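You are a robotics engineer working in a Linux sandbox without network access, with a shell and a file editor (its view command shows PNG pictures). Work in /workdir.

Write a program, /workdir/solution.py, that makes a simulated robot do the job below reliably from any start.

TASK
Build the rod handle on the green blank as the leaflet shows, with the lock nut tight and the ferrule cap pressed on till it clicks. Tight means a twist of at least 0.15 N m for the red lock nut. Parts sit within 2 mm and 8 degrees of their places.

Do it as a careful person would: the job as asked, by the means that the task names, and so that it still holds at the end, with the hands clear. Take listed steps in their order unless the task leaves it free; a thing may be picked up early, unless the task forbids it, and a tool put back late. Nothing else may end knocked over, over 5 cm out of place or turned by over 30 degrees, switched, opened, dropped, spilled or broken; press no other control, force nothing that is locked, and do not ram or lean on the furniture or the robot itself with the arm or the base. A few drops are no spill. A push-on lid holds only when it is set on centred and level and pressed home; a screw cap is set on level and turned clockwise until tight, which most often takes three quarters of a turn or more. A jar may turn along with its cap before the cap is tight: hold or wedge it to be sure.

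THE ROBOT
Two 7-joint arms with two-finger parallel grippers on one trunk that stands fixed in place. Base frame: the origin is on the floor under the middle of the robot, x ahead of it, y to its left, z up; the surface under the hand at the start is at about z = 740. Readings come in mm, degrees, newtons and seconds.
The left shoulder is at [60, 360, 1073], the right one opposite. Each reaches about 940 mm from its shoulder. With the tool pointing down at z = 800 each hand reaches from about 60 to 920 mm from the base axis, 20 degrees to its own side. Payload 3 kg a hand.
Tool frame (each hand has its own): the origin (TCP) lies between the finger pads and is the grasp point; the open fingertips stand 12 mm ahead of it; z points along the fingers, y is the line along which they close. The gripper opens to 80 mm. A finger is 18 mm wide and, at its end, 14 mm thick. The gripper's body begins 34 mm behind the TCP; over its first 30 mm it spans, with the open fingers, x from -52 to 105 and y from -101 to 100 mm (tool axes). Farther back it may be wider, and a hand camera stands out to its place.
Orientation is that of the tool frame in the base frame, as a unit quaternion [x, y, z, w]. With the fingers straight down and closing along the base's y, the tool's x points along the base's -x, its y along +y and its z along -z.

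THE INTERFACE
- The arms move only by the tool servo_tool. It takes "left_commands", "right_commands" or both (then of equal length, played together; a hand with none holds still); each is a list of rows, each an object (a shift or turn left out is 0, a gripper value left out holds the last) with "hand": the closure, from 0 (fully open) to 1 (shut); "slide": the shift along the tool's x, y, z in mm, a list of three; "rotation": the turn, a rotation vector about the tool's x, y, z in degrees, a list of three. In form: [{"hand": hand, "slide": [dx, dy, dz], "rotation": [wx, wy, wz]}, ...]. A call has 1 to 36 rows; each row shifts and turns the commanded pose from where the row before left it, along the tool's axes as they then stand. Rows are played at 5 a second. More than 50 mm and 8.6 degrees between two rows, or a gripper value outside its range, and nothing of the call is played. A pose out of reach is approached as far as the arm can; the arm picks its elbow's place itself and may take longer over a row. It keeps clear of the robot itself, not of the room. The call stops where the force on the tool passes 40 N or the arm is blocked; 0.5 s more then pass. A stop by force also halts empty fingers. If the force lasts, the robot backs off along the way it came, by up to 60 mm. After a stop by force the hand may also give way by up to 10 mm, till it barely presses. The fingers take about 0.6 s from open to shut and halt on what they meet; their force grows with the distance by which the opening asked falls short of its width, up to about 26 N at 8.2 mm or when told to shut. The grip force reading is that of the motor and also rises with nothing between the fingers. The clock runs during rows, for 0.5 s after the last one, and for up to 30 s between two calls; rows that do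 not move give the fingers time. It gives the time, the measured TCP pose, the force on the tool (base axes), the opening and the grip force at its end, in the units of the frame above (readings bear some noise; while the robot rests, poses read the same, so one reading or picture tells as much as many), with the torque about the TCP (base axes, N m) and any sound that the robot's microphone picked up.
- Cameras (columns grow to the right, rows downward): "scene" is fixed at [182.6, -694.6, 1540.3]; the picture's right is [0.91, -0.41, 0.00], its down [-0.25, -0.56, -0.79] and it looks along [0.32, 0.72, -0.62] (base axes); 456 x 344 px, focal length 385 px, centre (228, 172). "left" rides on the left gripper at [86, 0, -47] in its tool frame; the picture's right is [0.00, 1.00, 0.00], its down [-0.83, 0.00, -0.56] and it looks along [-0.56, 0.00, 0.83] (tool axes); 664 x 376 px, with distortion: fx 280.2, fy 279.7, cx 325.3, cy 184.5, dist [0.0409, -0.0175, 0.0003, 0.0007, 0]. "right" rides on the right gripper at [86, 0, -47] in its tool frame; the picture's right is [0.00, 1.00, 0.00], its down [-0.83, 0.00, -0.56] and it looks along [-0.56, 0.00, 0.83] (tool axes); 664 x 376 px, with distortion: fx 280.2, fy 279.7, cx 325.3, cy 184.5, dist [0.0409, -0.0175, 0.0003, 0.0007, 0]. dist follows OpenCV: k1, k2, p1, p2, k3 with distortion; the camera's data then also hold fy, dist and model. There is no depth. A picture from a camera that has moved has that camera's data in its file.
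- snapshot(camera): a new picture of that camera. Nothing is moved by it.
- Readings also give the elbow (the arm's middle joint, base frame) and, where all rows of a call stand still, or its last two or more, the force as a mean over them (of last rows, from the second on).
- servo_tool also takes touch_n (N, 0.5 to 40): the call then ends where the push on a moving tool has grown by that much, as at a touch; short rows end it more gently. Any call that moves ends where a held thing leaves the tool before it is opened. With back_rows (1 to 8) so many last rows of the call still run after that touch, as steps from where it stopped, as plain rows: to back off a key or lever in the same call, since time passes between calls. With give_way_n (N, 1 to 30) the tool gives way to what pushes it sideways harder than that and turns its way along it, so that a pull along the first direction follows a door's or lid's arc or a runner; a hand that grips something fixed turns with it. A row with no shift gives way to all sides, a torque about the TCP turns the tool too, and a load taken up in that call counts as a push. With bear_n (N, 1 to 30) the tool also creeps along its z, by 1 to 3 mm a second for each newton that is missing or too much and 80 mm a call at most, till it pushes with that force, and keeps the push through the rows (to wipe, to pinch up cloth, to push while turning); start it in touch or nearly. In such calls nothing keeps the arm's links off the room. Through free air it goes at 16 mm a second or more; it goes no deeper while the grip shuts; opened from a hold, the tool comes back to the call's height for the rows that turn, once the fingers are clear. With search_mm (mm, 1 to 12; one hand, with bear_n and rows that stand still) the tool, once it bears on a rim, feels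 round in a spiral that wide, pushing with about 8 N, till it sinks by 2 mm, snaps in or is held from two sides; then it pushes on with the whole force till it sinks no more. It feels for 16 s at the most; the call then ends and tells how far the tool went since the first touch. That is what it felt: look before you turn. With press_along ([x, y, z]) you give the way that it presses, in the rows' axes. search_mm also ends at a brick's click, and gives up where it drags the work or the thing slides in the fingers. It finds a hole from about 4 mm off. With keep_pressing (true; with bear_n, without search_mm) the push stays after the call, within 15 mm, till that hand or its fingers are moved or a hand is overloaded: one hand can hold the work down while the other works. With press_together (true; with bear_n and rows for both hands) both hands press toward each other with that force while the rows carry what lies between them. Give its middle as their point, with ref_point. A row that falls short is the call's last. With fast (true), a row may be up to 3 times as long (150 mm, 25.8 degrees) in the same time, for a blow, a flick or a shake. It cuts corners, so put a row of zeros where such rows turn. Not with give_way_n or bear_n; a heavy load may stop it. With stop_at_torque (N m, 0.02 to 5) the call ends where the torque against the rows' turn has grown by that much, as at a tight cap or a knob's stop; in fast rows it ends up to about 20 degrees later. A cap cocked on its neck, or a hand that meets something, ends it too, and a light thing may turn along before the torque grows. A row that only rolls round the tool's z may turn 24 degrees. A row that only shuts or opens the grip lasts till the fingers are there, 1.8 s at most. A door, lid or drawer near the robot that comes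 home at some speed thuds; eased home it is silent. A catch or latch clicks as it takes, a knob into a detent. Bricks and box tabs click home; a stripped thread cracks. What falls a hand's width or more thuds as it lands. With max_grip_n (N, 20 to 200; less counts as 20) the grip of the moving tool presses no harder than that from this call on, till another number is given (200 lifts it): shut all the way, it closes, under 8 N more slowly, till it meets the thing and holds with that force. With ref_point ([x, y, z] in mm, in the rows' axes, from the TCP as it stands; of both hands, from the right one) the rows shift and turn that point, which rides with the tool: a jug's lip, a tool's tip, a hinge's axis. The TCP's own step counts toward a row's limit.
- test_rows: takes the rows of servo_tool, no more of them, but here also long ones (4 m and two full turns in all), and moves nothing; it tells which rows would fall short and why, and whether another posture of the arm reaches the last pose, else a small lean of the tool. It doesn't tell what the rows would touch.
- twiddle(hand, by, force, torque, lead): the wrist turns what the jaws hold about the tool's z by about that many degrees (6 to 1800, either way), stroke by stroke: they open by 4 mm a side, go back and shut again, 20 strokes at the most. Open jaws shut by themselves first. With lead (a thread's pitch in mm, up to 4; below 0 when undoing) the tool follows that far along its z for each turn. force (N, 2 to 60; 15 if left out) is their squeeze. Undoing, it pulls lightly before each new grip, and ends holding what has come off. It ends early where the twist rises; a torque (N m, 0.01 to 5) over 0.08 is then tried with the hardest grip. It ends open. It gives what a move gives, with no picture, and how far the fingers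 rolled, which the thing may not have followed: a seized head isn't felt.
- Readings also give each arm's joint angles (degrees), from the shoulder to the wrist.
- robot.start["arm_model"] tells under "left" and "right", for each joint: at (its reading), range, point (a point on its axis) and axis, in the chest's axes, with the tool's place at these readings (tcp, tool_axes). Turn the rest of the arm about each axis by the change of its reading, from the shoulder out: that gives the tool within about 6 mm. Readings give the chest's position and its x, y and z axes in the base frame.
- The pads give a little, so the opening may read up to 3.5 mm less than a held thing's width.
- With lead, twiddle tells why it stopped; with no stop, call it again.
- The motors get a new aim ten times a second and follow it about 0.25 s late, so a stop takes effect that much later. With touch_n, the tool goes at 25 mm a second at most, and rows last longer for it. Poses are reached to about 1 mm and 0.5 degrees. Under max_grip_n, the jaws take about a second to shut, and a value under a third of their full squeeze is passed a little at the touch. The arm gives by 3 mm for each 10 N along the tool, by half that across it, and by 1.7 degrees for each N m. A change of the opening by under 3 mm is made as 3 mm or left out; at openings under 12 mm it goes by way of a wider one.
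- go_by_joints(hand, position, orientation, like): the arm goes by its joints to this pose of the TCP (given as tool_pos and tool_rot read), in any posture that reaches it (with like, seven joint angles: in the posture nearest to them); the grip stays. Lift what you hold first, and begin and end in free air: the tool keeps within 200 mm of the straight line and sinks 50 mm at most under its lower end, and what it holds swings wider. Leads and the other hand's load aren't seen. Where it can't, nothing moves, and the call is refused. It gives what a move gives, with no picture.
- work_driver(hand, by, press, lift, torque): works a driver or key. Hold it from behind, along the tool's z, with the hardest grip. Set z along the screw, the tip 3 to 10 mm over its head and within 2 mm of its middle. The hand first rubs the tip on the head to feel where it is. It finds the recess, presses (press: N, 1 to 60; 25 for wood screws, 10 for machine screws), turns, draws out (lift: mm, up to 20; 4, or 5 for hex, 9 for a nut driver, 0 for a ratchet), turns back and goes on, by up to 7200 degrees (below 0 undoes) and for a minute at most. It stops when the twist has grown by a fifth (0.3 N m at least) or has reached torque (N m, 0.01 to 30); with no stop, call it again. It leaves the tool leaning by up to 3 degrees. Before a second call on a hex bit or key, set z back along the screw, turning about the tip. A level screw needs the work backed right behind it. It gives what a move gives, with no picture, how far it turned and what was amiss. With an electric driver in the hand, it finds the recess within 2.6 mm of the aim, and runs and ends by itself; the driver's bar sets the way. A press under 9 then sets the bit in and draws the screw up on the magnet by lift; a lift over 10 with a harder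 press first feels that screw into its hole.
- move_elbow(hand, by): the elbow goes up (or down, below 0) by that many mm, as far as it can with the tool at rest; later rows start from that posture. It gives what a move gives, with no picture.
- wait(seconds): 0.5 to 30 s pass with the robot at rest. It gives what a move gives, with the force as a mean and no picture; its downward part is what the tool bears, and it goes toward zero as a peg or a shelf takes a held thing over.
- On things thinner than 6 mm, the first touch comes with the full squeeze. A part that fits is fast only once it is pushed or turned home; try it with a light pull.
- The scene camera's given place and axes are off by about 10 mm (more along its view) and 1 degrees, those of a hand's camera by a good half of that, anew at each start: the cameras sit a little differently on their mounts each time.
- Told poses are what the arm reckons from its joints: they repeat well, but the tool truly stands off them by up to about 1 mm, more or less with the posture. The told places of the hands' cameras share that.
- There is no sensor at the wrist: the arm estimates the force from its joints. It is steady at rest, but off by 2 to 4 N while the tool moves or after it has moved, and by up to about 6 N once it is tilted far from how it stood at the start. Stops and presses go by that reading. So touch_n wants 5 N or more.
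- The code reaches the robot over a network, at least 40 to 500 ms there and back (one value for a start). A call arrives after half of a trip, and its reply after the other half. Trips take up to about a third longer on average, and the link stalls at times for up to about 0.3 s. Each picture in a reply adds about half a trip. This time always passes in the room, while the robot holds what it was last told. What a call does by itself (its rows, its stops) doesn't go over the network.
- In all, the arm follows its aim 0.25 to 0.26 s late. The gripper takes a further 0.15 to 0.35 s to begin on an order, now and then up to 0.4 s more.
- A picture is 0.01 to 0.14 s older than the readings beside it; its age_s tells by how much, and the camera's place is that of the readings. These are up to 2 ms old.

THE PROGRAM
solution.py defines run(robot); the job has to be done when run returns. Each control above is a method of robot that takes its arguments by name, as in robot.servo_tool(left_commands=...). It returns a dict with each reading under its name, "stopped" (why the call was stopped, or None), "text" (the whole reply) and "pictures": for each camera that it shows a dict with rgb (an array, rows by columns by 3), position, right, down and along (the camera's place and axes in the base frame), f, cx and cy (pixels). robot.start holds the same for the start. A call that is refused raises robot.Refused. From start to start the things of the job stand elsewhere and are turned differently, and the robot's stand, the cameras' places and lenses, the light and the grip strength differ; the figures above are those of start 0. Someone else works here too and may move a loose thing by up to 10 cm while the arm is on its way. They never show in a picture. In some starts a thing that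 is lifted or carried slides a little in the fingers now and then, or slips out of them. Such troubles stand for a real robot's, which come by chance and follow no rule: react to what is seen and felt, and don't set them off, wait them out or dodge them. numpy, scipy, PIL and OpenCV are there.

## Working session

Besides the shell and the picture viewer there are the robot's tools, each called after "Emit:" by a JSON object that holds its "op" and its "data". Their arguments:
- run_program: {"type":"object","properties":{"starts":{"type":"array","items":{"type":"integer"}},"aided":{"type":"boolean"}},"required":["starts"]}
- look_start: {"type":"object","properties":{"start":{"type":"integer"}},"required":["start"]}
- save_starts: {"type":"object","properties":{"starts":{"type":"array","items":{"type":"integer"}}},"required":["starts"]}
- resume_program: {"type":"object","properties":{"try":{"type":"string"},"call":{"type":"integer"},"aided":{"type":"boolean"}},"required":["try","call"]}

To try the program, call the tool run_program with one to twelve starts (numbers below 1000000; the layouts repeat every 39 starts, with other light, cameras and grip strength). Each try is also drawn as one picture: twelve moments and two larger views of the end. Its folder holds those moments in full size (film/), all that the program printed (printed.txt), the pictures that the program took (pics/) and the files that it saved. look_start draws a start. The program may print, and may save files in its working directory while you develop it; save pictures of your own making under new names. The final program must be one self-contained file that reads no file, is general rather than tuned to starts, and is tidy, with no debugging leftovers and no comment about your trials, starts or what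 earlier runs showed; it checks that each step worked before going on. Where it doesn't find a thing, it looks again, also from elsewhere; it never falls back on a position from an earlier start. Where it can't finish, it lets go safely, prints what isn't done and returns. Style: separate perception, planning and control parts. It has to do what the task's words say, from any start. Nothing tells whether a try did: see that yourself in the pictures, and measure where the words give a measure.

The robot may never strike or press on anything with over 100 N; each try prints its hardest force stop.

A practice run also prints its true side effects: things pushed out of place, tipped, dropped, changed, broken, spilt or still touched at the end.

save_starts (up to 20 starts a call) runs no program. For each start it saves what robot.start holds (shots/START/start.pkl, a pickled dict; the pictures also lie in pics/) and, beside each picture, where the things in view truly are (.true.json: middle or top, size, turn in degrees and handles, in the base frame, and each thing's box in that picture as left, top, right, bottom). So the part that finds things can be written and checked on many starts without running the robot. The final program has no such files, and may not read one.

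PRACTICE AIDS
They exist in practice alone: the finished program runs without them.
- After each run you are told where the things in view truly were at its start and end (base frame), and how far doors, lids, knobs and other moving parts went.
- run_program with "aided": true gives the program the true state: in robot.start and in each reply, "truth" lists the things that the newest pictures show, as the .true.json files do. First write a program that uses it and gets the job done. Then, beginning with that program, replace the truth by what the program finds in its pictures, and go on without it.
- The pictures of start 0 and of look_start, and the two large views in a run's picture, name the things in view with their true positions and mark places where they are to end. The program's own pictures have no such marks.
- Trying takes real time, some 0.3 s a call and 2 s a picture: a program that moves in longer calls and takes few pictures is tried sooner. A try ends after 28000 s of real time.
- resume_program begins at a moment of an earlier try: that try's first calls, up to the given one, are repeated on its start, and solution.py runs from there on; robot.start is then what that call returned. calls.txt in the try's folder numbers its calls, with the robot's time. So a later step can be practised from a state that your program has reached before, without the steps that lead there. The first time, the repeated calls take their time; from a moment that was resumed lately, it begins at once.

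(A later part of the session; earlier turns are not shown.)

View /workdir/runs/032_start110/film.png

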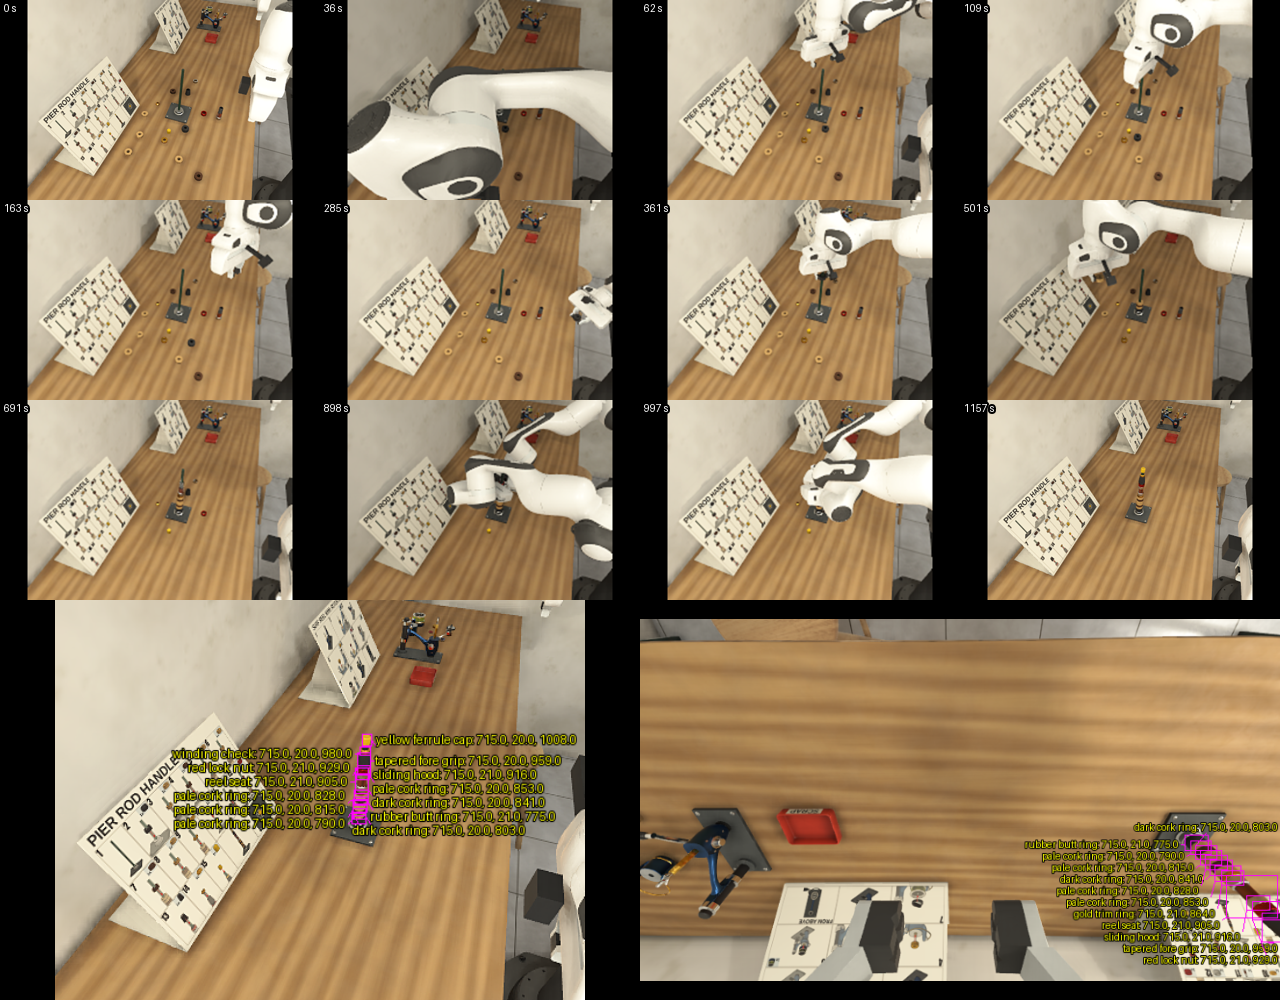

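```bash
cd /workdir
cp solution.py dev/solution_v1.py; sed -n 1,400p src/p_fasten.py | grep -v 'note('; cat src/y_run.py | grep -v 'note('
```

```text
# ======================================================================================
# Control: the lock nut and the cap
# ======================================================================================

NUT_GRIP_FORCE, FULL_GRIP = 30.0, 200.0
TIGHT_TWIST, MOST_TURNS = 0.15, 6
PRESSES = (14, 22, 30, 30)
ATTEMPTS = 3


def stroke(turner, holder, route):
    """Turns the nut once along the route's arc, and gives the twist that both arms feel at the end of it."""
    _, start, end = route.work
    turner.grip(NUT_GRIP_FORCE)
    if not fits_width(turner.width, 2 * NUT.shape.radius):
        raise Mishap("the fingers did not close on the lock nut")
    turner.move(end, angle=4.0)
    holder.read(turner.reply)
    strained = turner.torque[2] - holder.torque[2]
    turner.open_to(route.opening)
    holder.read(turner.reply)
    twist = (strained - (turner.torque[2] - holder.torque[2])) / 2
    if not turner.move(start, rest=1):
        raise Mishap("the hand was stopped at the lock nut")
    return twist


def turn_nut(bench, hold, turns):
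    """Holds the reel seat with one hand, and turns the nut with the other until it stays tight."""
    bench.park()
    holder = bench.enter([hold]).arm
    if not holder.feel_to(hold.work[1]):
        raise Mishap("the hand met something on its way to the reel seat")
    route = bench.enter(turns, beside=holder.chain.balls(holder.joints))
    turner = route.arm
    if not turner.feel_to(route.work[1]):
        raise Mishap("the hand met something on its way to the lock nut")
    holder.grip(FULL_GRIP)
    if not fits_width(holder.width, 2 * SEAT.shape.radius):
        raise Mishap("the fingers did not close on the reel seat")
    twists = []
    while len(twists) < 5 or np.mean(twists[-5:]) < TIGHT_TWIST:
        if len(twists) * route.work[1].distance(route.work[2])[1] > 360 * MOST_TURNS:
            raise Mishap("the lock nut did not get tight")
        twists.append(stroke(turner, holder, route))
    holder.open_to(hold.opening)
    turner.park()
    holder.leave()


def tighten_nut(bench):
    """Tightens the loose nut on the reel seat; after a mishap, from other sides."""
    room, trouble = bench.room, Mishap("the hands found no way to the lock nut")
    seat = room.built - SEAT.rise - HOOD.rise - NUT.rise
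    for hold, turns in plan_nut_holds(bench.arms, room, seat + 10.5, seat + 64)[:ATTEMPTS]:
        try:
            turn_nut(bench, hold, turns)
            if any(nut_is_down(view, place) for view, place in bench.inspect(room.built - NUT.rise)):
                return
            raise Mishap("the lock nut is stiff but not down its thread")
        except Mishap as mishap:
            print(f"Tightening the lock nut: {mishap}.")
            trouble = mishap
            bench.withdraw()
    raise trouble


def press_cap(bench):
    """Presses on the cap with shut fingertips, harder and harder, until it is heard to click."""
    room = bench.room
    routes = plan_pressing(bench.arms, room, room.tip + (CAP.shape.height - CAP_DEPTH) * UP)
    for attempt in range(ATTEMPTS):
        with suppress(Mishap):
            route = bench.enter(routes[attempt:])
            arm = route.arm
            arm.feel_to(route.work[1].shifted(bench.feet[arm].p - room.foot.p))
            for force in PRESSES:
                arm.press_down(force, rows=10)
                if bench.has_heard("snap"):
                    break
        bench.withdraw()
        if bench.has_heard("snap"):
            return
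    raise Mishap("the cap did not click")
# ======================================================================================
# The job
# ======================================================================================

Step = namedtuple("Step", "name action")


def leaflet_steps(bench, threader):
    """The job's steps in their order."""
    steps = [Step("finding the blank and the parts", bench.set_up)]
    for index, kind in enumerate(LEAFLET_ORDER):
        steps.append(Step(f"putting on the {kind.name}", partial(threader.put_on, LEAFLET_ORDER[index:])))
        if kind is NUT:
            steps.append(Step("tightening the lock nut", partial(tighten_nut, bench)))
    return steps + [Step("pressing the cap home", partial(press_cap, bench))]


def run(robot):
    bench = Bench(robot)
    threader = Threader(bench)
    steps = leaflet_steps(bench, threader)
    try:
        while steps:
            steps[0].action()
            del steps[0]
        print("The handle is built, the lock nut is tight and the cap has clicked.")
    except (Mishap, robot.Refused) as trouble:
        print(f"Stopped: {trouble}. Not done: {', '.join(step.name for step in steps)}.")
        try:
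            threader.free_hands()
        except (Mishap, robot.Refused) as trouble:
            print(f"The hands are not clear: {trouble}.")
```

Emit:
{"op": "run_program", "data": {"starts": [124,126,134,138,205,317], "aided": false}}

```text
start 124: the program ran to its end; ended at 903 s after 440 calls; force stops 0; side effects: none; picture: runs/033_start124/film.png
truly, at the start (base frame, mm): rubber butt ring middle [578.0, 8.0, 749.0], turned 29.0 degrees; pale cork ring middle [695.0, 60.0, 746.0], turned 90.0 degrees; dark cork ring middle [523.0, 109.0, 746.0], turned 158.0 degrees; pale cork ring middle [749.0, 176.0, 746.0], turned -85.0 degrees; pale cork ring middle [810.0, 100.0, 746.0], turned 122.0 degrees; dark cork ring middle [846.0, -46.0, 746.0], turned 9.0 degrees; pale cork ring middle [595.0, -105.0, 746.0], turned -38.0 degrees; gold trim ring middle [755.0, 68.0, 744.0], turned -80.0 degrees; reel seat middle [648.0, -196.0, 777.0], turned 175.0 degrees; sliding hood middle [838.0, -222.0, 747.0], turned 5.0 degrees; tapered fore grip middle [731.0, -471.0, 757.0], turned -9.0 degrees; winding check middle [710.0, -235.0, 744.0], turned -17.0 degrees; red lock nut middle [585.0, -197.0, 746.0], turned 88.0 degrees; yellow ferrule cap middle [850.0, -142.0, 749.0], turned -179.0 degrees
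truly, at the end (base frame, mm): rubber butt ring middle [715.0, -80.0, 775.0], turned -1.0 degrees; pale cork ring middle [715.0, -80.0, 815.0], turned 74.0 degrees; dark cork ring middle [715.0, -80.0, 803.0], turned 128.0 degrees; pale cork ring middle [715.0, -80.0, 828.0], turned -113.0 degrees; pale cork ring middle [715.0, -80.0, 853.0], turned 105.0 degrees; dark cork ring middle [715.0, -80.0, 841.0], turned -21.0 degrees; pale cork ring middle [715.0, -80.0, 790.0], turned -66.0 degrees; gold trim ring middle [715.0, -80.0, 864.0], turned -95.0 degrees; reel seat middle [715.0, -80.0, 905.0], turned -150.0 degrees; sliding hood middle [715.0, -80.0, 916.0], turned 128.0 degrees; tapered fore grip middle [715.0, -80.0, 959.0], turned 51.0 degrees; winding check middle [715.0, -80.0, 980.0], turned -2.0 degrees; red lock nut middle [715.0, -80.0, 929.0], turned 128.0 degrees; yellow ferrule cap middle [715.0, -80.0, 1009.0], turned 165.0 degrees
The handle is built, the lock nut is tight and the cap has clicked.

start 126: the program ran to its end; ended at 1081 s after 463 calls; force stops 0; side effects: none; picture: runs/033_start126/film.png
truly, at the start (base frame, mm): rubber butt ring middle [757.0, 320.0, 749.0], turned -173.0 degrees; pale cork ring middle [790.0, 198.0, 746.0], turned 62.0 degrees; dark cork ring middle [789.0, 424.0, 746.0], turned 72.0 degrees; pale cork ring middle [543.0, 14.0, 746.0], turned -29.0 degrees; pale cork ring middle [817.0, 40.0, 746.0], turned -19.0 degrees; dark cork ring middle [619.0, 295.0, 746.0], turned -131.0 degrees; pale cork ring middle [590.0, 123.0, 746.0], turned 28.0 degrees; gold trim ring middle [547.0, 194.0, 744.0], turned 41.0 degrees; reel seat middle [819.0, -19.0, 777.0], turned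 77.0 degrees; sliding hood middle [796.0, -78.0, 747.0], turned -133.0 degrees; tapered fore grip middle [613.0, -8.0, 757.0], turned 60.0 degrees; winding check middle [623.0, 50.0, 744.0], turned -117.0 degrees; red lock nut middle [706.0, -61.0, 746.0], turned -143.0 degrees; yellow ferrule cap middle [764.0, -156.0, 749.0], turned -107.0 degrees
truly, at the end (base frame, mm): rubber butt ring middle [715.0, 70.0, 775.0], turned 156.0 degrees; pale cork ring middle [715.0, 70.0, 828.0], turned 31.0 degrees; dark cork ring middle [715.0, 70.0, 841.0], turned 58.0 degrees; pale cork ring middle [715.0, 70.0, 815.0], turned 20.0 degrees; pale cork ring middle [715.0, 70.0, 853.0], turned 7.0 degrees; dark cork ring middle [715.0, 70.0, 803.0], turned -114.0 degrees; pale cork ring middle [715.0, 70.0, 790.0], turned 58.0 degrees; gold trim ring middle [715.0, 70.0, 864.0], turned 59.0 degrees; reel seat middle [715.0, 70.0, 905.0], turned 177.0 degrees; sliding hood middle [715.0, 70.0, 916.0], turned -131.0 degrees; tapered fore grip middle [715.0, 70.0, 959.0], turned 75.0 degrees; winding check middle [715.0, 70.0, 980.0], turned -125.0 degrees; red lock nut middle [715.0, 70.0, 929.0], turned -131.0 degrees; yellow ferrule cap middle [715.0, 70.0, 1008.0], turned -90.0 degrees
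The handle is built, the lock nut is tight and the cap has clicked.

start 134: the program ran to its end; ended at 1056 s after 444 calls; force stops 0; side effects: none; picture: runs/033_start134/film.png
truly, at the start (base frame, mm): rubber butt ring middle [679.0, 284.0, 749.0], turned 146.0 degrees; pale cork ring middle [822.0, 114.0, 746.0], turned 159.0 degrees; dark cork ring middle [729.0, 201.0, 746.0], turned 122.0 degrees; pale cork ring middle [654.0, -99.0, 746.0], turned 9.0 degrees; pale cork ring middle [656.0, 401.0, 746.0], turned 29.0 degrees; dark cork ring middle [810.0, 0.0, 746.0], turned 78.0 degrees; pale cork ring middle [465.0, 140.0, 746.0], turned 148.0 degrees; gold trim ring middle [580.0, 384.0, 744.0], turned 141.0 degrees; reel seat middle [799.0, 167.0, 777.0], turned -169.0 degrees; sliding hood middle [855.0, -160.0, 747.0], turned -81.0 degrees; tapered fore grip middle [750.0, -76.0, 757.0], turned -21.0 degrees; winding check middle [488.0, -100.0, 744.0], turned 37.0 degrees; red lock nut middle [567.0, 80.0, 746.0], turned -34.0 degrees; yellow ferrule cap middle [651.0, -9.0, 749.0], turned -49.0 degrees
truly, at the end (base frame, mm): rubber butt ring middle [715.0, 70.0, 775.0], turned 153.0 degrees; pale cork ring middle [715.0, 70.0, 853.0], turned -138.0 degrees; dark cork ring middle [715.0, 70.0, 803.0], turned 114.0 degrees; pale cork ring middle [715.0, 71.0, 828.0], turned 42.0 degrees; pale cork ring middle [715.0, 70.0, 790.0], turned -31.0 degrees; dark cork ring middle [715.0, 70.0, 841.0], turned 78.0 degrees; pale cork ring middle [715.0, 70.0, 815.0], turned -174.0 degrees; gold trim ring middle [715.0, 71.0, 864.0], turned 66.0 degrees; reel seat middle [715.0, 71.0, 905.0], turned -144.0 degrees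; sliding hood middle [715.0, 71.0, 916.0], turned -52.0 degrees; tapered fore grip middle [715.0, 70.0, 959.0], turned -8.0 degrees; winding check middle [715.0, 70.0, 980.0], turned 37.0 degrees; red lock nut middle [715.0, 71.0, 929.0], turned -66.0 degrees; yellow ferrule cap middle [715.0, 70.0, 1008.0], turned -34.0 degrees
The handle is built, the lock nut is tight and the cap has clicked.

start 138: the program ran to its end; ended at 936 s after 446 calls; force stops 0; side effects: none; picture: runs/033_start138/film.png
truly, at the start (base frame, mm): rubber butt ring middle [460.0, 48.0, 749.0], turned 134.0 degrees; pale cork ring middle [724.0, -50.0, 746.0], turned -23.0 degrees; dark cork ring middle [657.0, 162.0, 746.0], turned -74.0 degrees; pale cork ring middle [665.0, 35.0, 746.0], turned 65.0 degrees; pale cork ring middle [688.0, 99.0, 746.0], turned 140.0 degrees; dark cork ring middle [573.0, 149.0, 746.0], turned 13.0 degrees; pale cork ring middle [483.0, 239.0, 746.0], turned 134.0 degrees; gold trim ring middle [496.0, -186.0, 744.0], turned -24.0 degrees; reel seat middle [666.0, -366.0, 777.0], turned 123.0 degrees; sliding hood middle [756.0, 11.0, 747.0], turned -161.0 degrees; tapered fore grip middle [389.0, -340.0, 757.0], turned -53.0 degrees; winding check middle [499.0, -129.0, 744.0], turned -42.0 degrees; red lock nut middle [540.0, -336.0, 746.0], turned 169.0 degrees; yellow ferrule cap middle [591.0, -300.0, 749.0], turned 81.0 degrees
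truly, at the end (base frame, mm): rubber butt ring middle [615.0, -80.0, 775.0], turned 121.0 degrees; pale cork ring middle [615.0, -80.0, 854.0], turned -55.0 degrees; dark cork ring middle [615.0, -80.0, 841.0], turned -112.0 degrees; pale cork ring middle [615.0, -80.0, 828.0], turned 54.0 degrees; pale cork ring middle [615.0, -80.0, 790.0], turned 109.0 degrees; dark cork ring middle [615.0, -80.0, 803.0], turned 20.0 degrees; pale cork ring middle [615.0, -80.0, 815.0], turned 140.0 degrees; gold trim ring middle [615.0, -80.0, 864.0], turned -16.0 degrees; reel seat middle [615.0, -80.0, 905.0], turned 113.0 degrees; sliding hood middle [615.0, -80.0, 916.0], turned 121.0 degrees; tapered fore grip middle [615.0, -80.0, 959.0], turned -83.0 degrees; winding check middle [615.0, -80.0, 980.0], turned -65.0 degrees; red lock nut middle [615.0, -80.0, 929.0], turned 137.0 degrees; yellow ferrule cap middle [615.0, -80.0, 1008.0], turned 119.0 degrees
The handle is built, the lock nut is tight and the cap has clicked.

start 205: the program ran to its end; ended at 1016 s after 439 calls; force stops 0; side effects: none; picture: runs/033_start205/film.png
truly, at the start (base frame, mm): rubber butt ring middle [843.0, -49.0, 749.0], turned -177.0 degrees; pale cork ring middle [740.0, 256.0, 746.0], turned 50.0 degrees; dark cork ring middle [559.0, 150.0, 746.0], turned 63.0 degrees; pale cork ring middle [470.0, 118.0, 746.0], turned -40.0 degrees; pale cork ring middle [538.0, -106.0, 746.0], turned -76.0 degrees; dark cork ring middle [552.0, 44.0, 746.0], turned -156.0 degrees; pale cork ring middle [626.0, 323.0, 746.0], turned -179.0 degrees; gold trim ring middle [598.0, -181.0, 744.0], turned 32.0 degrees; reel seat middle [633.0, 146.0, 777.0],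 turned 75.0 degrees; sliding hood middle [700.0, 81.0, 747.0], turned -179.0 degrees; tapered fore grip middle [484.0, -132.0, 757.0], turned -117.0 degrees; winding check middle [676.0, -407.0, 744.0], turned -157.0 degrees; red lock nut middle [687.0, -265.0, 746.0], turned 44.0 degrees; yellow ferrule cap middle [742.0, 76.0, 749.0], turned -158.0 degrees
truly, at the end (base frame, mm): rubber butt ring middle [665.0, -30.0, 775.0], turned -136.0 degrees; pale cork ring middle [665.0, -30.0, 790.0], turned 5.0 degrees; dark cork ring middle [665.0, -30.0, 841.0], turned 33.0 degrees; pale cork ring middle [665.0, -30.0, 853.0], turned 4.0 degrees; pale cork ring middle [665.0, -30.0, 815.0], turned -55.0 degrees; dark cork ring middle [665.0, -30.0, 803.0], turned -163.0 degrees; pale cork ring middle [665.0, -30.0, 828.0], turned 166.0 degrees; gold trim ring middle [665.0, -30.0, 864.0], turned 40.0 degrees; reel seat middle [665.0, -30.0, 905.0], turned 68.0 degrees; sliding hood middle [665.0, -30.0, 916.0], turned -26.0 degrees; tapered fore grip middle [665.0, -30.0, 959.0], turned -117.0 degrees; winding check middle [665.0, -30.0, 980.0], turned -98.0 degrees; red lock nut middle [665.0, -30.0, 929.0], turned 64.0 degrees; yellow ferrule cap middle [665.0, -30.0, 1008.0], turned -173.0 degrees
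The handle is built, the lock nut is tight and the cap has clicked.

start 317: the program ran to its end; ended at 933 s after 453 calls; force stops 0; side effects: none; picture: runs/033_start317/film.png
truly, at the start (base frame, mm): rubber butt ring middle [785.0, 94.0, 749.0], turned -78.0 degrees; pale cork ring middle [551.0, 448.0, 746.0], turned -62.0 degrees; dark cork ring middle [794.0, 290.0, 746.0], turned 112.0 degrees; pale cork ring middle [828.0, 20.0, 746.0], turned 157.0 degrees; pale cork ring middle [541.0, 6.0, 746.0], turned 38.0 degrees; dark cork ring middle [747.0, 182.0, 746.0], turned 102.0 degrees; pale cork ring middle [480.0, 192.0, 746.0], turned 51.0 degrees; gold trim ring middle [647.0, 278.0, 744.0], turned 68.0 degrees; reel seat middle [723.0, -107.0, 777.0], turned -76.0 degrees; sliding hood middle [750.0, 22.0, 747.0], turned 127.0 degrees; tapered fore grip middle [565.0, -128.0, 757.0], turned -13.0 degrees; winding check middle [652.0, -57.0, 744.0], turned 172.0 degrees; red lock nut middle [531.0, -57.0, 746.0], turned -40.0 degrees; yellow ferrule cap middle [768.0, -136.0, 749.0], turned 8.0 degrees
truly, at the end (base frame, mm): rubber butt ring middle [665.0, 70.0, 775.0], turned -44.0 degrees; pale cork ring middle [665.0, 71.0, 828.0], turned -75.0 degrees; dark cork ring middle [665.0, 71.0, 803.0], turned 75.0 degrees; pale cork ring middle [665.0, 70.0, 853.0], turned 160.0 degrees; pale cork ring middle [665.0, 71.0, 790.0], turned 68.0 degrees; dark cork ring middle [665.0, 71.0, 841.0], turned 65.0 degrees; pale cork ring middle [665.0, 71.0, 815.0], turned 3.0 degrees; gold trim ring middle [665.0, 70.0, 864.0], turned 39.0 degrees; reel seat middle [665.0, 70.0, 905.0], turned -75.0 degrees; sliding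 hood middle [665.0, 70.0, 916.0], turned 4.0 degrees; tapered fore grip middle [665.0, 70.0, 959.0], turned 1.0 degrees; winding check middle [665.0, 70.0, 980.0], turned -173.0 degrees; red lock nut middle [665.0, 70.0, 929.0], turned -44.0 degrees; yellow ferrule cap middle [665.0, 70.0, 1008.0], turned 23.0 degrees
Putting on the sliding hood: the sliding hood was no longer there.
The handle is built, the lock nut is tight and the cap has clicked.
```

```bash
cd /workdir
grep -n 'heard\|sounds' solution.py; tail -32 runs/033_start124/calls.txt; ls runs/033_start124 runs/033_start124/pics | tail -20; cat src/m_arm.py | grep -v 'note('
```

```text
1554:        self.heard = ""
1566:        self.heard += reply.get("heard") or ""
1711:    def has_heard(self, sound):
1712:        return any(sound in arm.heard for arm in self.arms)
2118:    """Presses on the cap with shut fingertips, harder and harder, until it is heard to click."""
2128:                if bench.has_heard("snap"):
2131:        if bench.has_heard("snap"):
409 850.5 s snapshot
410 851.9 s servo_tool
411 854.0 s go_by_joints
412 858.4 s servo_tool
413 858.5 s snapshot
414 859.5 s servo_tool
415 862.1 s servo_tool
416 862.1 s snapshot
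417 864.2 s servo_tool
418 865.9 s servo_tool
419 868.7 s servo_tool
420 870.8 s go_by_joints
421 873.8 s servo_tool
422 873.9 s snapshot
423 875.7 s servo_tool
424 877.5 s servo_tool
425 879.5 s servo_tool
426 881.3 s servo_tool
427 882.5 s go_by_joints
428 884.4 s servo_tool
429 884.5 s snapshot
430 885.8 s servo_tool
431 888.0 s go_by_joints
432 890.0 s servo_tool
433 890.1 s snapshot
434 891.4 s servo_tool
435 892.4 s go_by_joints
436 894.4 s servo_tool
437 896.1 s servo_tool
438 898.7 s servo_tool
439 899.9 s servo_tool
440 903.0 s go_by_joints
439_right.json
439_right.png
443_right.json
443_right.png
446_right.json
446_right.png
452_right.json
452_right.png
460_right.json
460_right.png
464_right.json
464_right.png
467_right.json
467_right.png
473_right.json
473_right.png
480_right.json
480_right.png
485_right.json
485_right.png
# ======================================================================================
# Control: one arm
# ======================================================================================

ROWS_PER_CALL = 36
PARKED = np.array([400.0, 480.0, 1150.0])
TIGHT_LEEWAY = 10.0


class Mishap(Exception):
    """A step did not work out."""


class Arm:
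    """One arm: its newest readings, the pose it was last told, its camera and its moves."""

    def __init__(self, robot, side):
        self.robot, self.side, self.sign = robot, side, 1 if side == "left" else -1
        start = robot.start
        chest = Pose(np.array(start["chest position"], float), np.array(start["chest axes"], float).T)
        self.chain = Chain(start["arm_model"][side], chest)
        self.parked = Pose(PARKED * [1, self.sign, 1], FINGERS_DOWN)
        self.parked_joints = self.chain.solve(self.parked.p[None], self.parked.R[None], np.zeros(1))[0][0]
        self.neighbour = None  # the balls of the other arm when it is parked
        self.way_out, self.work_opening = [], FULL_OPENING  # how it gets back up, and how far it may open down there
        self.heard = ""
        self.read(start)
        self.aim = self.pose
        self.mount = self.told_mount = self.pose.inverse().times(camera_pose(start["pictures"][side]))

    def read(self, reply):
        def value(name):
            return np.array(reply[f"{self.side}_{name}"], float)

        self.reply = reply
        self.pose = Pose(value("tool_pos"), Rotation.from_quat(value("tool_rot")).as_matrix())
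        self.joints, self.torque, self.width = value("joint angles"), value("torque"), float(value("width"))
        self.heard += reply.get("heard") or ""

    def look(self):
        """A view from the hand's camera, whose told axes give the tool's more finely than the readings do."""
        picture = self.robot.snapshot(camera=self.side)["pictures"][self.side]
        return View(picture, Pose(self.pose.p, camera_pose(picture).R @ self.told_mount.R.T), self.width, self.mount)

    def steps(self, goals, step=40.0, angle=8.0):
        """The poses, one for each row, on the straight ways from the aim through the goals."""
        poses, last = [], self.aim
        for goal in goals:
            shift, turned = last.distance(goal)
            count = max(1, int(np.ceil(max(shift / step, turned / angle))))
            poses += [last.toward(goal, (i + 1) / count) for i in range(count)]
            last = goal
        return poses

    def rows(self, poses, opening=None):
        rows = []
        for last, pose in zip([self.aim] + poses, poses):
            rows.append({"slide": last.local(pose.p).tolist(), "rotation": turn_vector(last.R.T @ pose.R).tolist()})
            if opening is not None:
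                rows[-1]["hand"] = float(np.clip(1 - opening / FULL_OPENING, 0, 1))
        return rows

    def arrive(self, reply, goal):
        """Takes in a reply and says whether the move was played to its end."""
        self.read(reply)
        shift, turned = self.pose.distance(goal)
        done = not reply["stopped"] and "out of reach" not in reply["text"] and shift < 8 and turned < 4
        self.aim = goal if done else self.pose
        return done

    def play(self, rows, goal, **options):
        return self.arrive(self.robot.servo_tool(**{f"{self.side}_commands": rows}, **options), goal)

    def move(self, *goals, opening=None, step=40.0, angle=8.0, rest=0, **options):
        """Goes straight through the goals and rests there for some rows."""
        poses = self.steps(goals, step, angle) + rest * [goals[-1]]
        calls = [poses[first:first + ROWS_PER_CALL] for first in range(0, len(poses), ROWS_PER_CALL)]
        return all(self.play(self.rows(some, opening), some[-1], **options) for some in calls)

    def feel_to(self, goal, rest=2):
        """Goes slowly toward the goal until it is there or touches something, and says whether it is there."""
        return self.move(goal, step=5.0, rest=rest, touch_n=9) or self.pose.distance(goal)[0] < 2

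    def press_down(self, force, rows=3, **options):
        """Bears down with that force for some rows."""
        self.play(rows * [{}], self.aim, bear_n=force, press_along=(-self.aim.R[2]).tolist(), **options)
        self.aim = self.pose

    def grip(self, force):
        self.move(self.aim, opening=0.0, rest=1, max_grip_n=force)

    def open_to(self, opening, rest=2):
        self.move(self.aim, opening=opening, rest=rest)

    def go_by_joints(self, goal, like):
        try:
            reply = self.robot.go_by_joints(hand=self.side, position=goal.p.tolist(), like=list(map(float, like)),
                                            orientation=Rotation.from_matrix(goal.R).as_quat().tolist())
        except self.robot.Refused:
            return False
        if not self.arrive(reply, goal) and reply["stopped"]:
            raise Mishap(f"the {self.side} arm was stopped: {reply['stopped']}")
        return np.abs(self.joints - like).max() < 20

    def descend(self, route, opening=None):
        """Goes from the top of a route down to the first pose of its work; gently, where there is little room."""
        self.way_out, self.work_opening = route.descent[::-1], route.opening
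        care = {"touch_n": 15} if route.leeway < TIGHT_LEEWAY else {}
        if not self.move(*route.descent[1:], route.work[0], opening=opening, step=20.0, rest=4, **care):
            self.way_out = [pose for pose in self.way_out if pose.p[2] > self.pose.p[2] - 5]
            raise Mishap(f"the {self.side} arm did not get down to its work: {self.reply['stopped']}")
        self.way_out.insert(0, route.work[0])

    def leave(self):
        """Goes back up the way by which it came down."""
        way, self.way_out = self.way_out, []
        if way and not self.move(*way) and self.reply["stopped"]:
            self.way_out = [pose for pose in way if pose.p[2] > self.pose.p[2] - 5]
            raise Mishap(f"the {self.side} arm was stopped on its way up: {self.reply['stopped']}")

    def park(self):
        self.leave()
        if np.abs(self.joints - self.parked_joints).max() > 15 or self.pose.distance(self.parked)[0] > 20:
            if not self.go_by_joints(self.parked, self.parked_joints):
                self.move(self.parked)
                self.go_by_joints(self.parked, self.parked_joints)


def move_together(arms, goals, opening=None):
    """Takes both arms straight to their goals in the same rows, and rests them there."""
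    count = max(len(arm.steps([goal])) for arm, goal in zip(arms, goals))
    shares = np.minimum(np.arange(1, count + 4) / count, 1)
    commands = {f"{arm.side}_commands": arm.rows([arm.aim.toward(goal, share) for share in shares], opening)
                for arm, goal in zip(arms, goals)}
    reply = arms[0].robot.servo_tool(**commands)
    for arm, goal in zip(arms, goals):
        arm.arrive(reply, goal)
```

View /workdir/runs/033_start124/film.png

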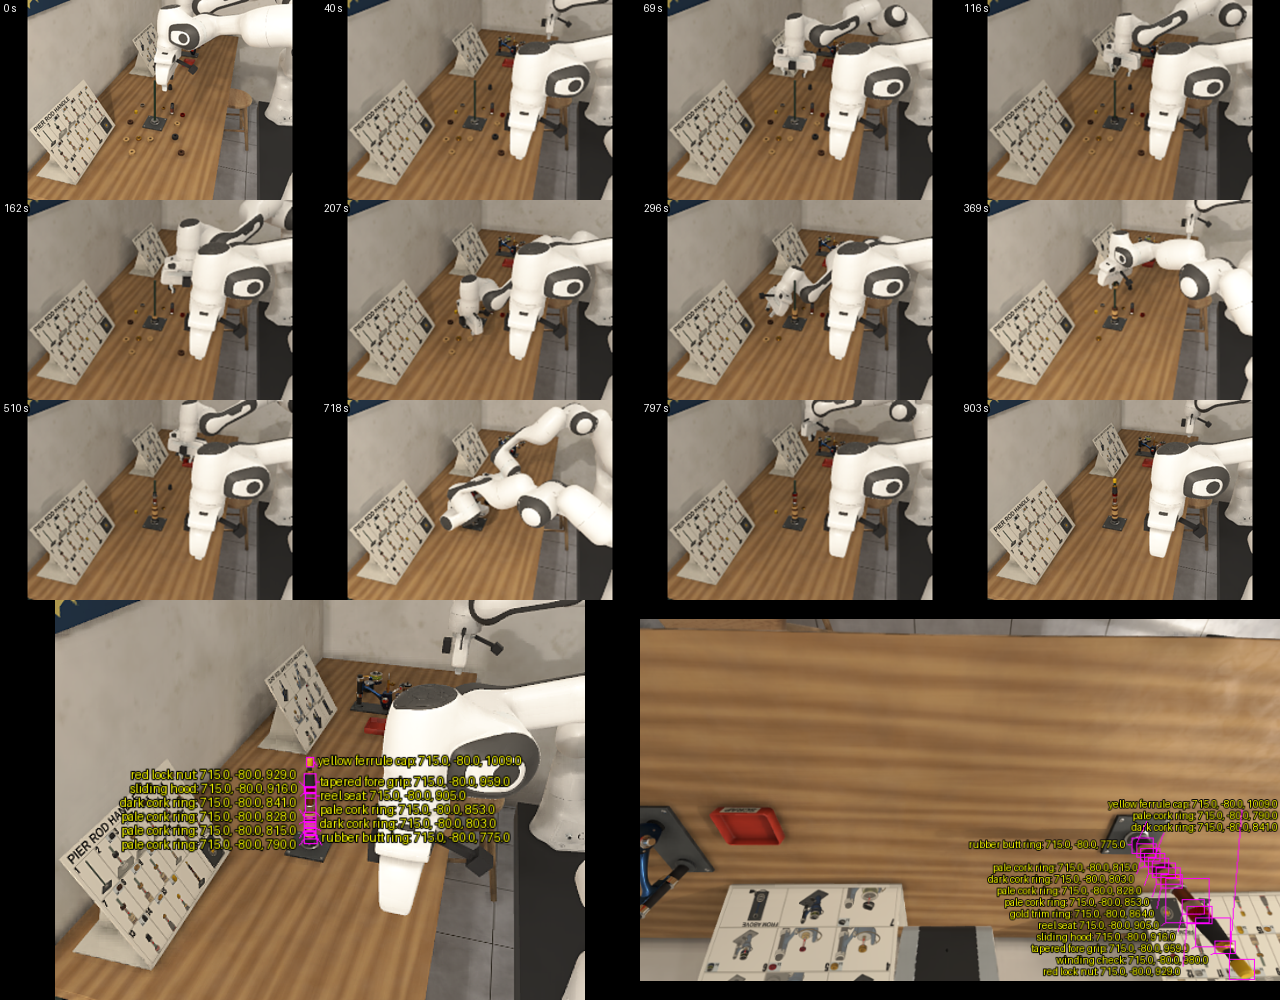

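```bash
cd /workdir && cmp solution.py dev/solution_v1.py && cat > solution.py <<'EOF'
import numpy as np
from scipy.spatial.transform import Rotation
def show(tag, r):
    cap = [t for t in r.get("truth", []) if "cap" in str(t.get("name", t))[:60]]
    print(tag, "| heard:", r.get("heard"), "| z", r.get("right_tool_pos"), "| F", r.get("right_ft_force"), "|", cap)
def run(robot):
    s = robot.start
    print(s["text"][:900])
    show("start", s)
    R = Rotation.from_quat(s["right_tool_rot"]).as_matrix()
    show("snap", robot.snapshot(camera="scene"))
    for f in (14, 22, 30, 30):
        show(f"press {f}", robot.servo_tool(right_commands=10 * [{}], bear_n=f, press_along=(-R[2]).tolist()))
    show("up", robot.servo_tool(right_commands=2 * [{"slide": (20 * R[2]).tolist()}]))
    show("snap", robot.snapshot(camera="scene"))
EOF
grep -n "snap'\|snap\"\|A snap\|heard" -r runs/030_start74/notes.txt runs/030_start7/notes.txt | head; grep -n "def put_over\|def thread\|press_down\|search_mm" src/*.py
```

```text
src/f_held.py:33:def threaded_score(view, kind, pose):
src/k_plans.py:59:def thread_depth(room, kind, held):
src/m_arm.py:84:    def press_down(self, force, rows=3, **options):
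src/o_job.py:138:            arm.press_down(10, search_mm=width)
src/o_job.py:145:    def thread(self):
src/p_fasten.py:82:                arm.press_down(force, rows=10)
```

Emit:
{"op": "resume_program", "data": {"try": "033_start124", "call": 438, "aided": true}}

```text
start 124: the program ran to its end; ended at 910 s after 7 calls; force stops 0; side effects: none; picture: runs/034_start124/film.png
truly, at the start (base frame, mm): rubber butt ring middle [578.0, 8.0, 749.0], turned 29.0 degrees; pale cork ring middle [695.0, 60.0, 746.0], turned 90.0 degrees; dark cork ring middle [523.0, 109.0, 746.0], turned 158.0 degrees; pale cork ring middle [749.0, 176.0, 746.0], turned -85.0 degrees; pale cork ring middle [810.0, 100.0, 746.0], turned 122.0 degrees; dark cork ring middle [846.0, -46.0, 746.0], turned 9.0 degrees; pale cork ring middle [595.0, -105.0, 746.0], turned -38.0 degrees; gold trim ring middle [755.0, 68.0, 744.0], turned -80.0 degrees; reel seat middle [648.0, -196.0, 777.0], turned 175.0 degrees; sliding hood middle [838.0, -222.0, 747.0], turned 5.0 degrees; tapered fore grip middle [731.0, -471.0, 757.0], turned -9.0 degrees; winding check middle [710.0, -235.0, 744.0], turned -17.0 degrees; red lock nut middle [585.0, -197.0, 746.0], turned 88.0 degrees; yellow ferrule cap middle [850.0, -142.0, 749.0], turned -179.0 degrees
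truly, at the end (base frame, mm): rubber butt ring middle [715.0, -80.0, 775.0], turned -1.0 degrees; pale cork ring middle [715.0, -80.0, 815.0], turned 74.0 degrees; dark cork ring middle [715.0, -80.0, 803.0], turned 128.0 degrees; pale cork ring middle [715.0, -80.0, 828.0], turned -113.0 degrees; pale cork ring middle [715.0, -80.0, 853.0], turned 105.0 degrees; dark cork ring middle [715.0, -80.0, 841.0], turned -21.0 degrees; pale cork ring middle [715.0, -80.0, 790.0], turned -66.0 degrees; gold trim ring middle [715.0, -80.0, 864.0], turned -95.0 degrees; reel seat middle [715.0, -80.0, 905.0], turned -150.0 degrees; sliding hood middle [715.0, -80.0, 916.0], turned 128.0 degrees; tapered fore grip middle [715.0, -80.0, 959.0], turned 51.0 degrees; winding check middle [715.0, -80.0, 980.0], turned -2.0 degrees; red lock nut middle [715.0, -80.0, 929.0], turned 128.0 degrees; yellow ferrule cap middle [715.0, -80.0, 1009.0], turned 165.0 degrees
, -0.002]
left_ft_force: [-0.1, 0.5, -0.4]
left_mean force: [-0.09, 0.47, -0.4]
left_torque: [0.02, 0.0, -0.05]
left_width: 46.0
left_grasp_force: 0.2
left_joint angles: [-18.8, -36.0, -0.5, 141.0, -0.3, 75.2, -19.2]
left_elbow: [-53.0, 322.0, 1377.0]
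right_tool_pos: [715.5, -80.1, 1030.7]
right_tool_rot: [0.499, 0.866, 0.003, 0.0]
right_ft_force: [-3.7, -2.3, 15.3]
right_mean force: [-2.66, -1.72, 11.48]
right_torque: [-0.05, 0.1, 0.16]
right_width: 0.0
right_grasp_force: 32.8
right_joint angles: [24.0, 31.8, -1.2, 79.3, 0.9, 68.7, 82.6]
right_elbow: [277.0, -264.9, 1298.0]
right joints allow a turn about the tool's z of: [40.0, -310.0]
chest position: [-0.2, -0.0, 1073.1]
chest axes: [[1.0, 0.0, 0.0004], [0.0, 1.0, 0.0], [-0.0004, 0.0, 1.0]]
heard: snap
start | heard: snap | z [715.5, -80.1, 1030.7] | F [-3.7, -2.3, 15.3] | [{'name': 'yellow ferrule cap', 'centre': [715.0, -80.0, 1009.0], 'size': [19.0, 19.0, 18.0], 'yaw': 165.0, 'tilt': 0, 'foot_top_z': [1000.0, 1018.0]}]
snap | heard: None | z None | F None | [{'name': 'yellow ferrule cap', 'centre': [715.0, -80.0, 1009.0], 'size': [19.0, 19.0, 18.0], 'yaw': 165.0, 'tilt': 0, 'foot_top_z': [1000.0, 1018.0]}]
press 14 | heard: None | z [715.6, -80.1, 1030.7] | F [-3.0, -1.9, 13.7] | [{'name': 'yellow ferrule cap', 'centre': [715.0, -80.0, 1009.0], 'size': [19.0, 19.0, 18.0], 'yaw': 165.0, 'tilt': 0, 'foot_top_z': [1000.0, 1018.0]}]
press 22 | heard: None | z [715.7, -80.1, 1030.7] | F [-5.8, -3.3, 21.6] | [{'name': 'yellow ferrule cap', 'centre': [715.0, -80.0, 1009.0], 'size': [19.0, 19.0, 18.0], 'yaw': 165.0, 'tilt': 0, 'foot_top_z': [1000.0, 1018.0]}]
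press 30 | heard: None | z [715.7, -80.1, 1030.7] | F [-8.1, -4.4, 30.4] | [{'name': 'yellow ferrule cap', 'centre': [715.0, -80.0, 1009.0], 'size': [19.0, 19.0, 18.0], 'yaw': 165.0, 'tilt': 0, 'foot_top_z': [1000.0, 1018.0]}]
press 30 | heard: None | z [715.7, -80.1, 1030.6] | F [-6.0, -3.7, 32.7] | [{'name': 'yellow ferrule cap', 'centre': [715.0, -80.0, 1009.0], 'size': [19.0, 19.0, 18.0], 'yaw': 165.0, 'tilt': 0, 'foot_top_z': [1000.0, 1018.0]}]
up | heard: None | z [715.0, -80.3, 1051.6] | F [-1.3, 0.1, -0.2] | [{'name': 'yellow ferrule cap', 'centre': [715.0, -80.0, 1009.0], 'size': [19.0, 19.0, 18.0], 'yaw': 165.0, 'tilt': 0, 'foot_top_z': [1000.0, 1018.0]}]
snap | heard: None | z None | F None | [{'name': 'yellow ferrule cap', 'centre': [715.0, -80.0, 1009.0], 'size': [19.0, 19.0, 18.0], 'yaw': 165.0, 'tilt': 0, 'foot_top_z': [1000.0, 1018.0]}]
```

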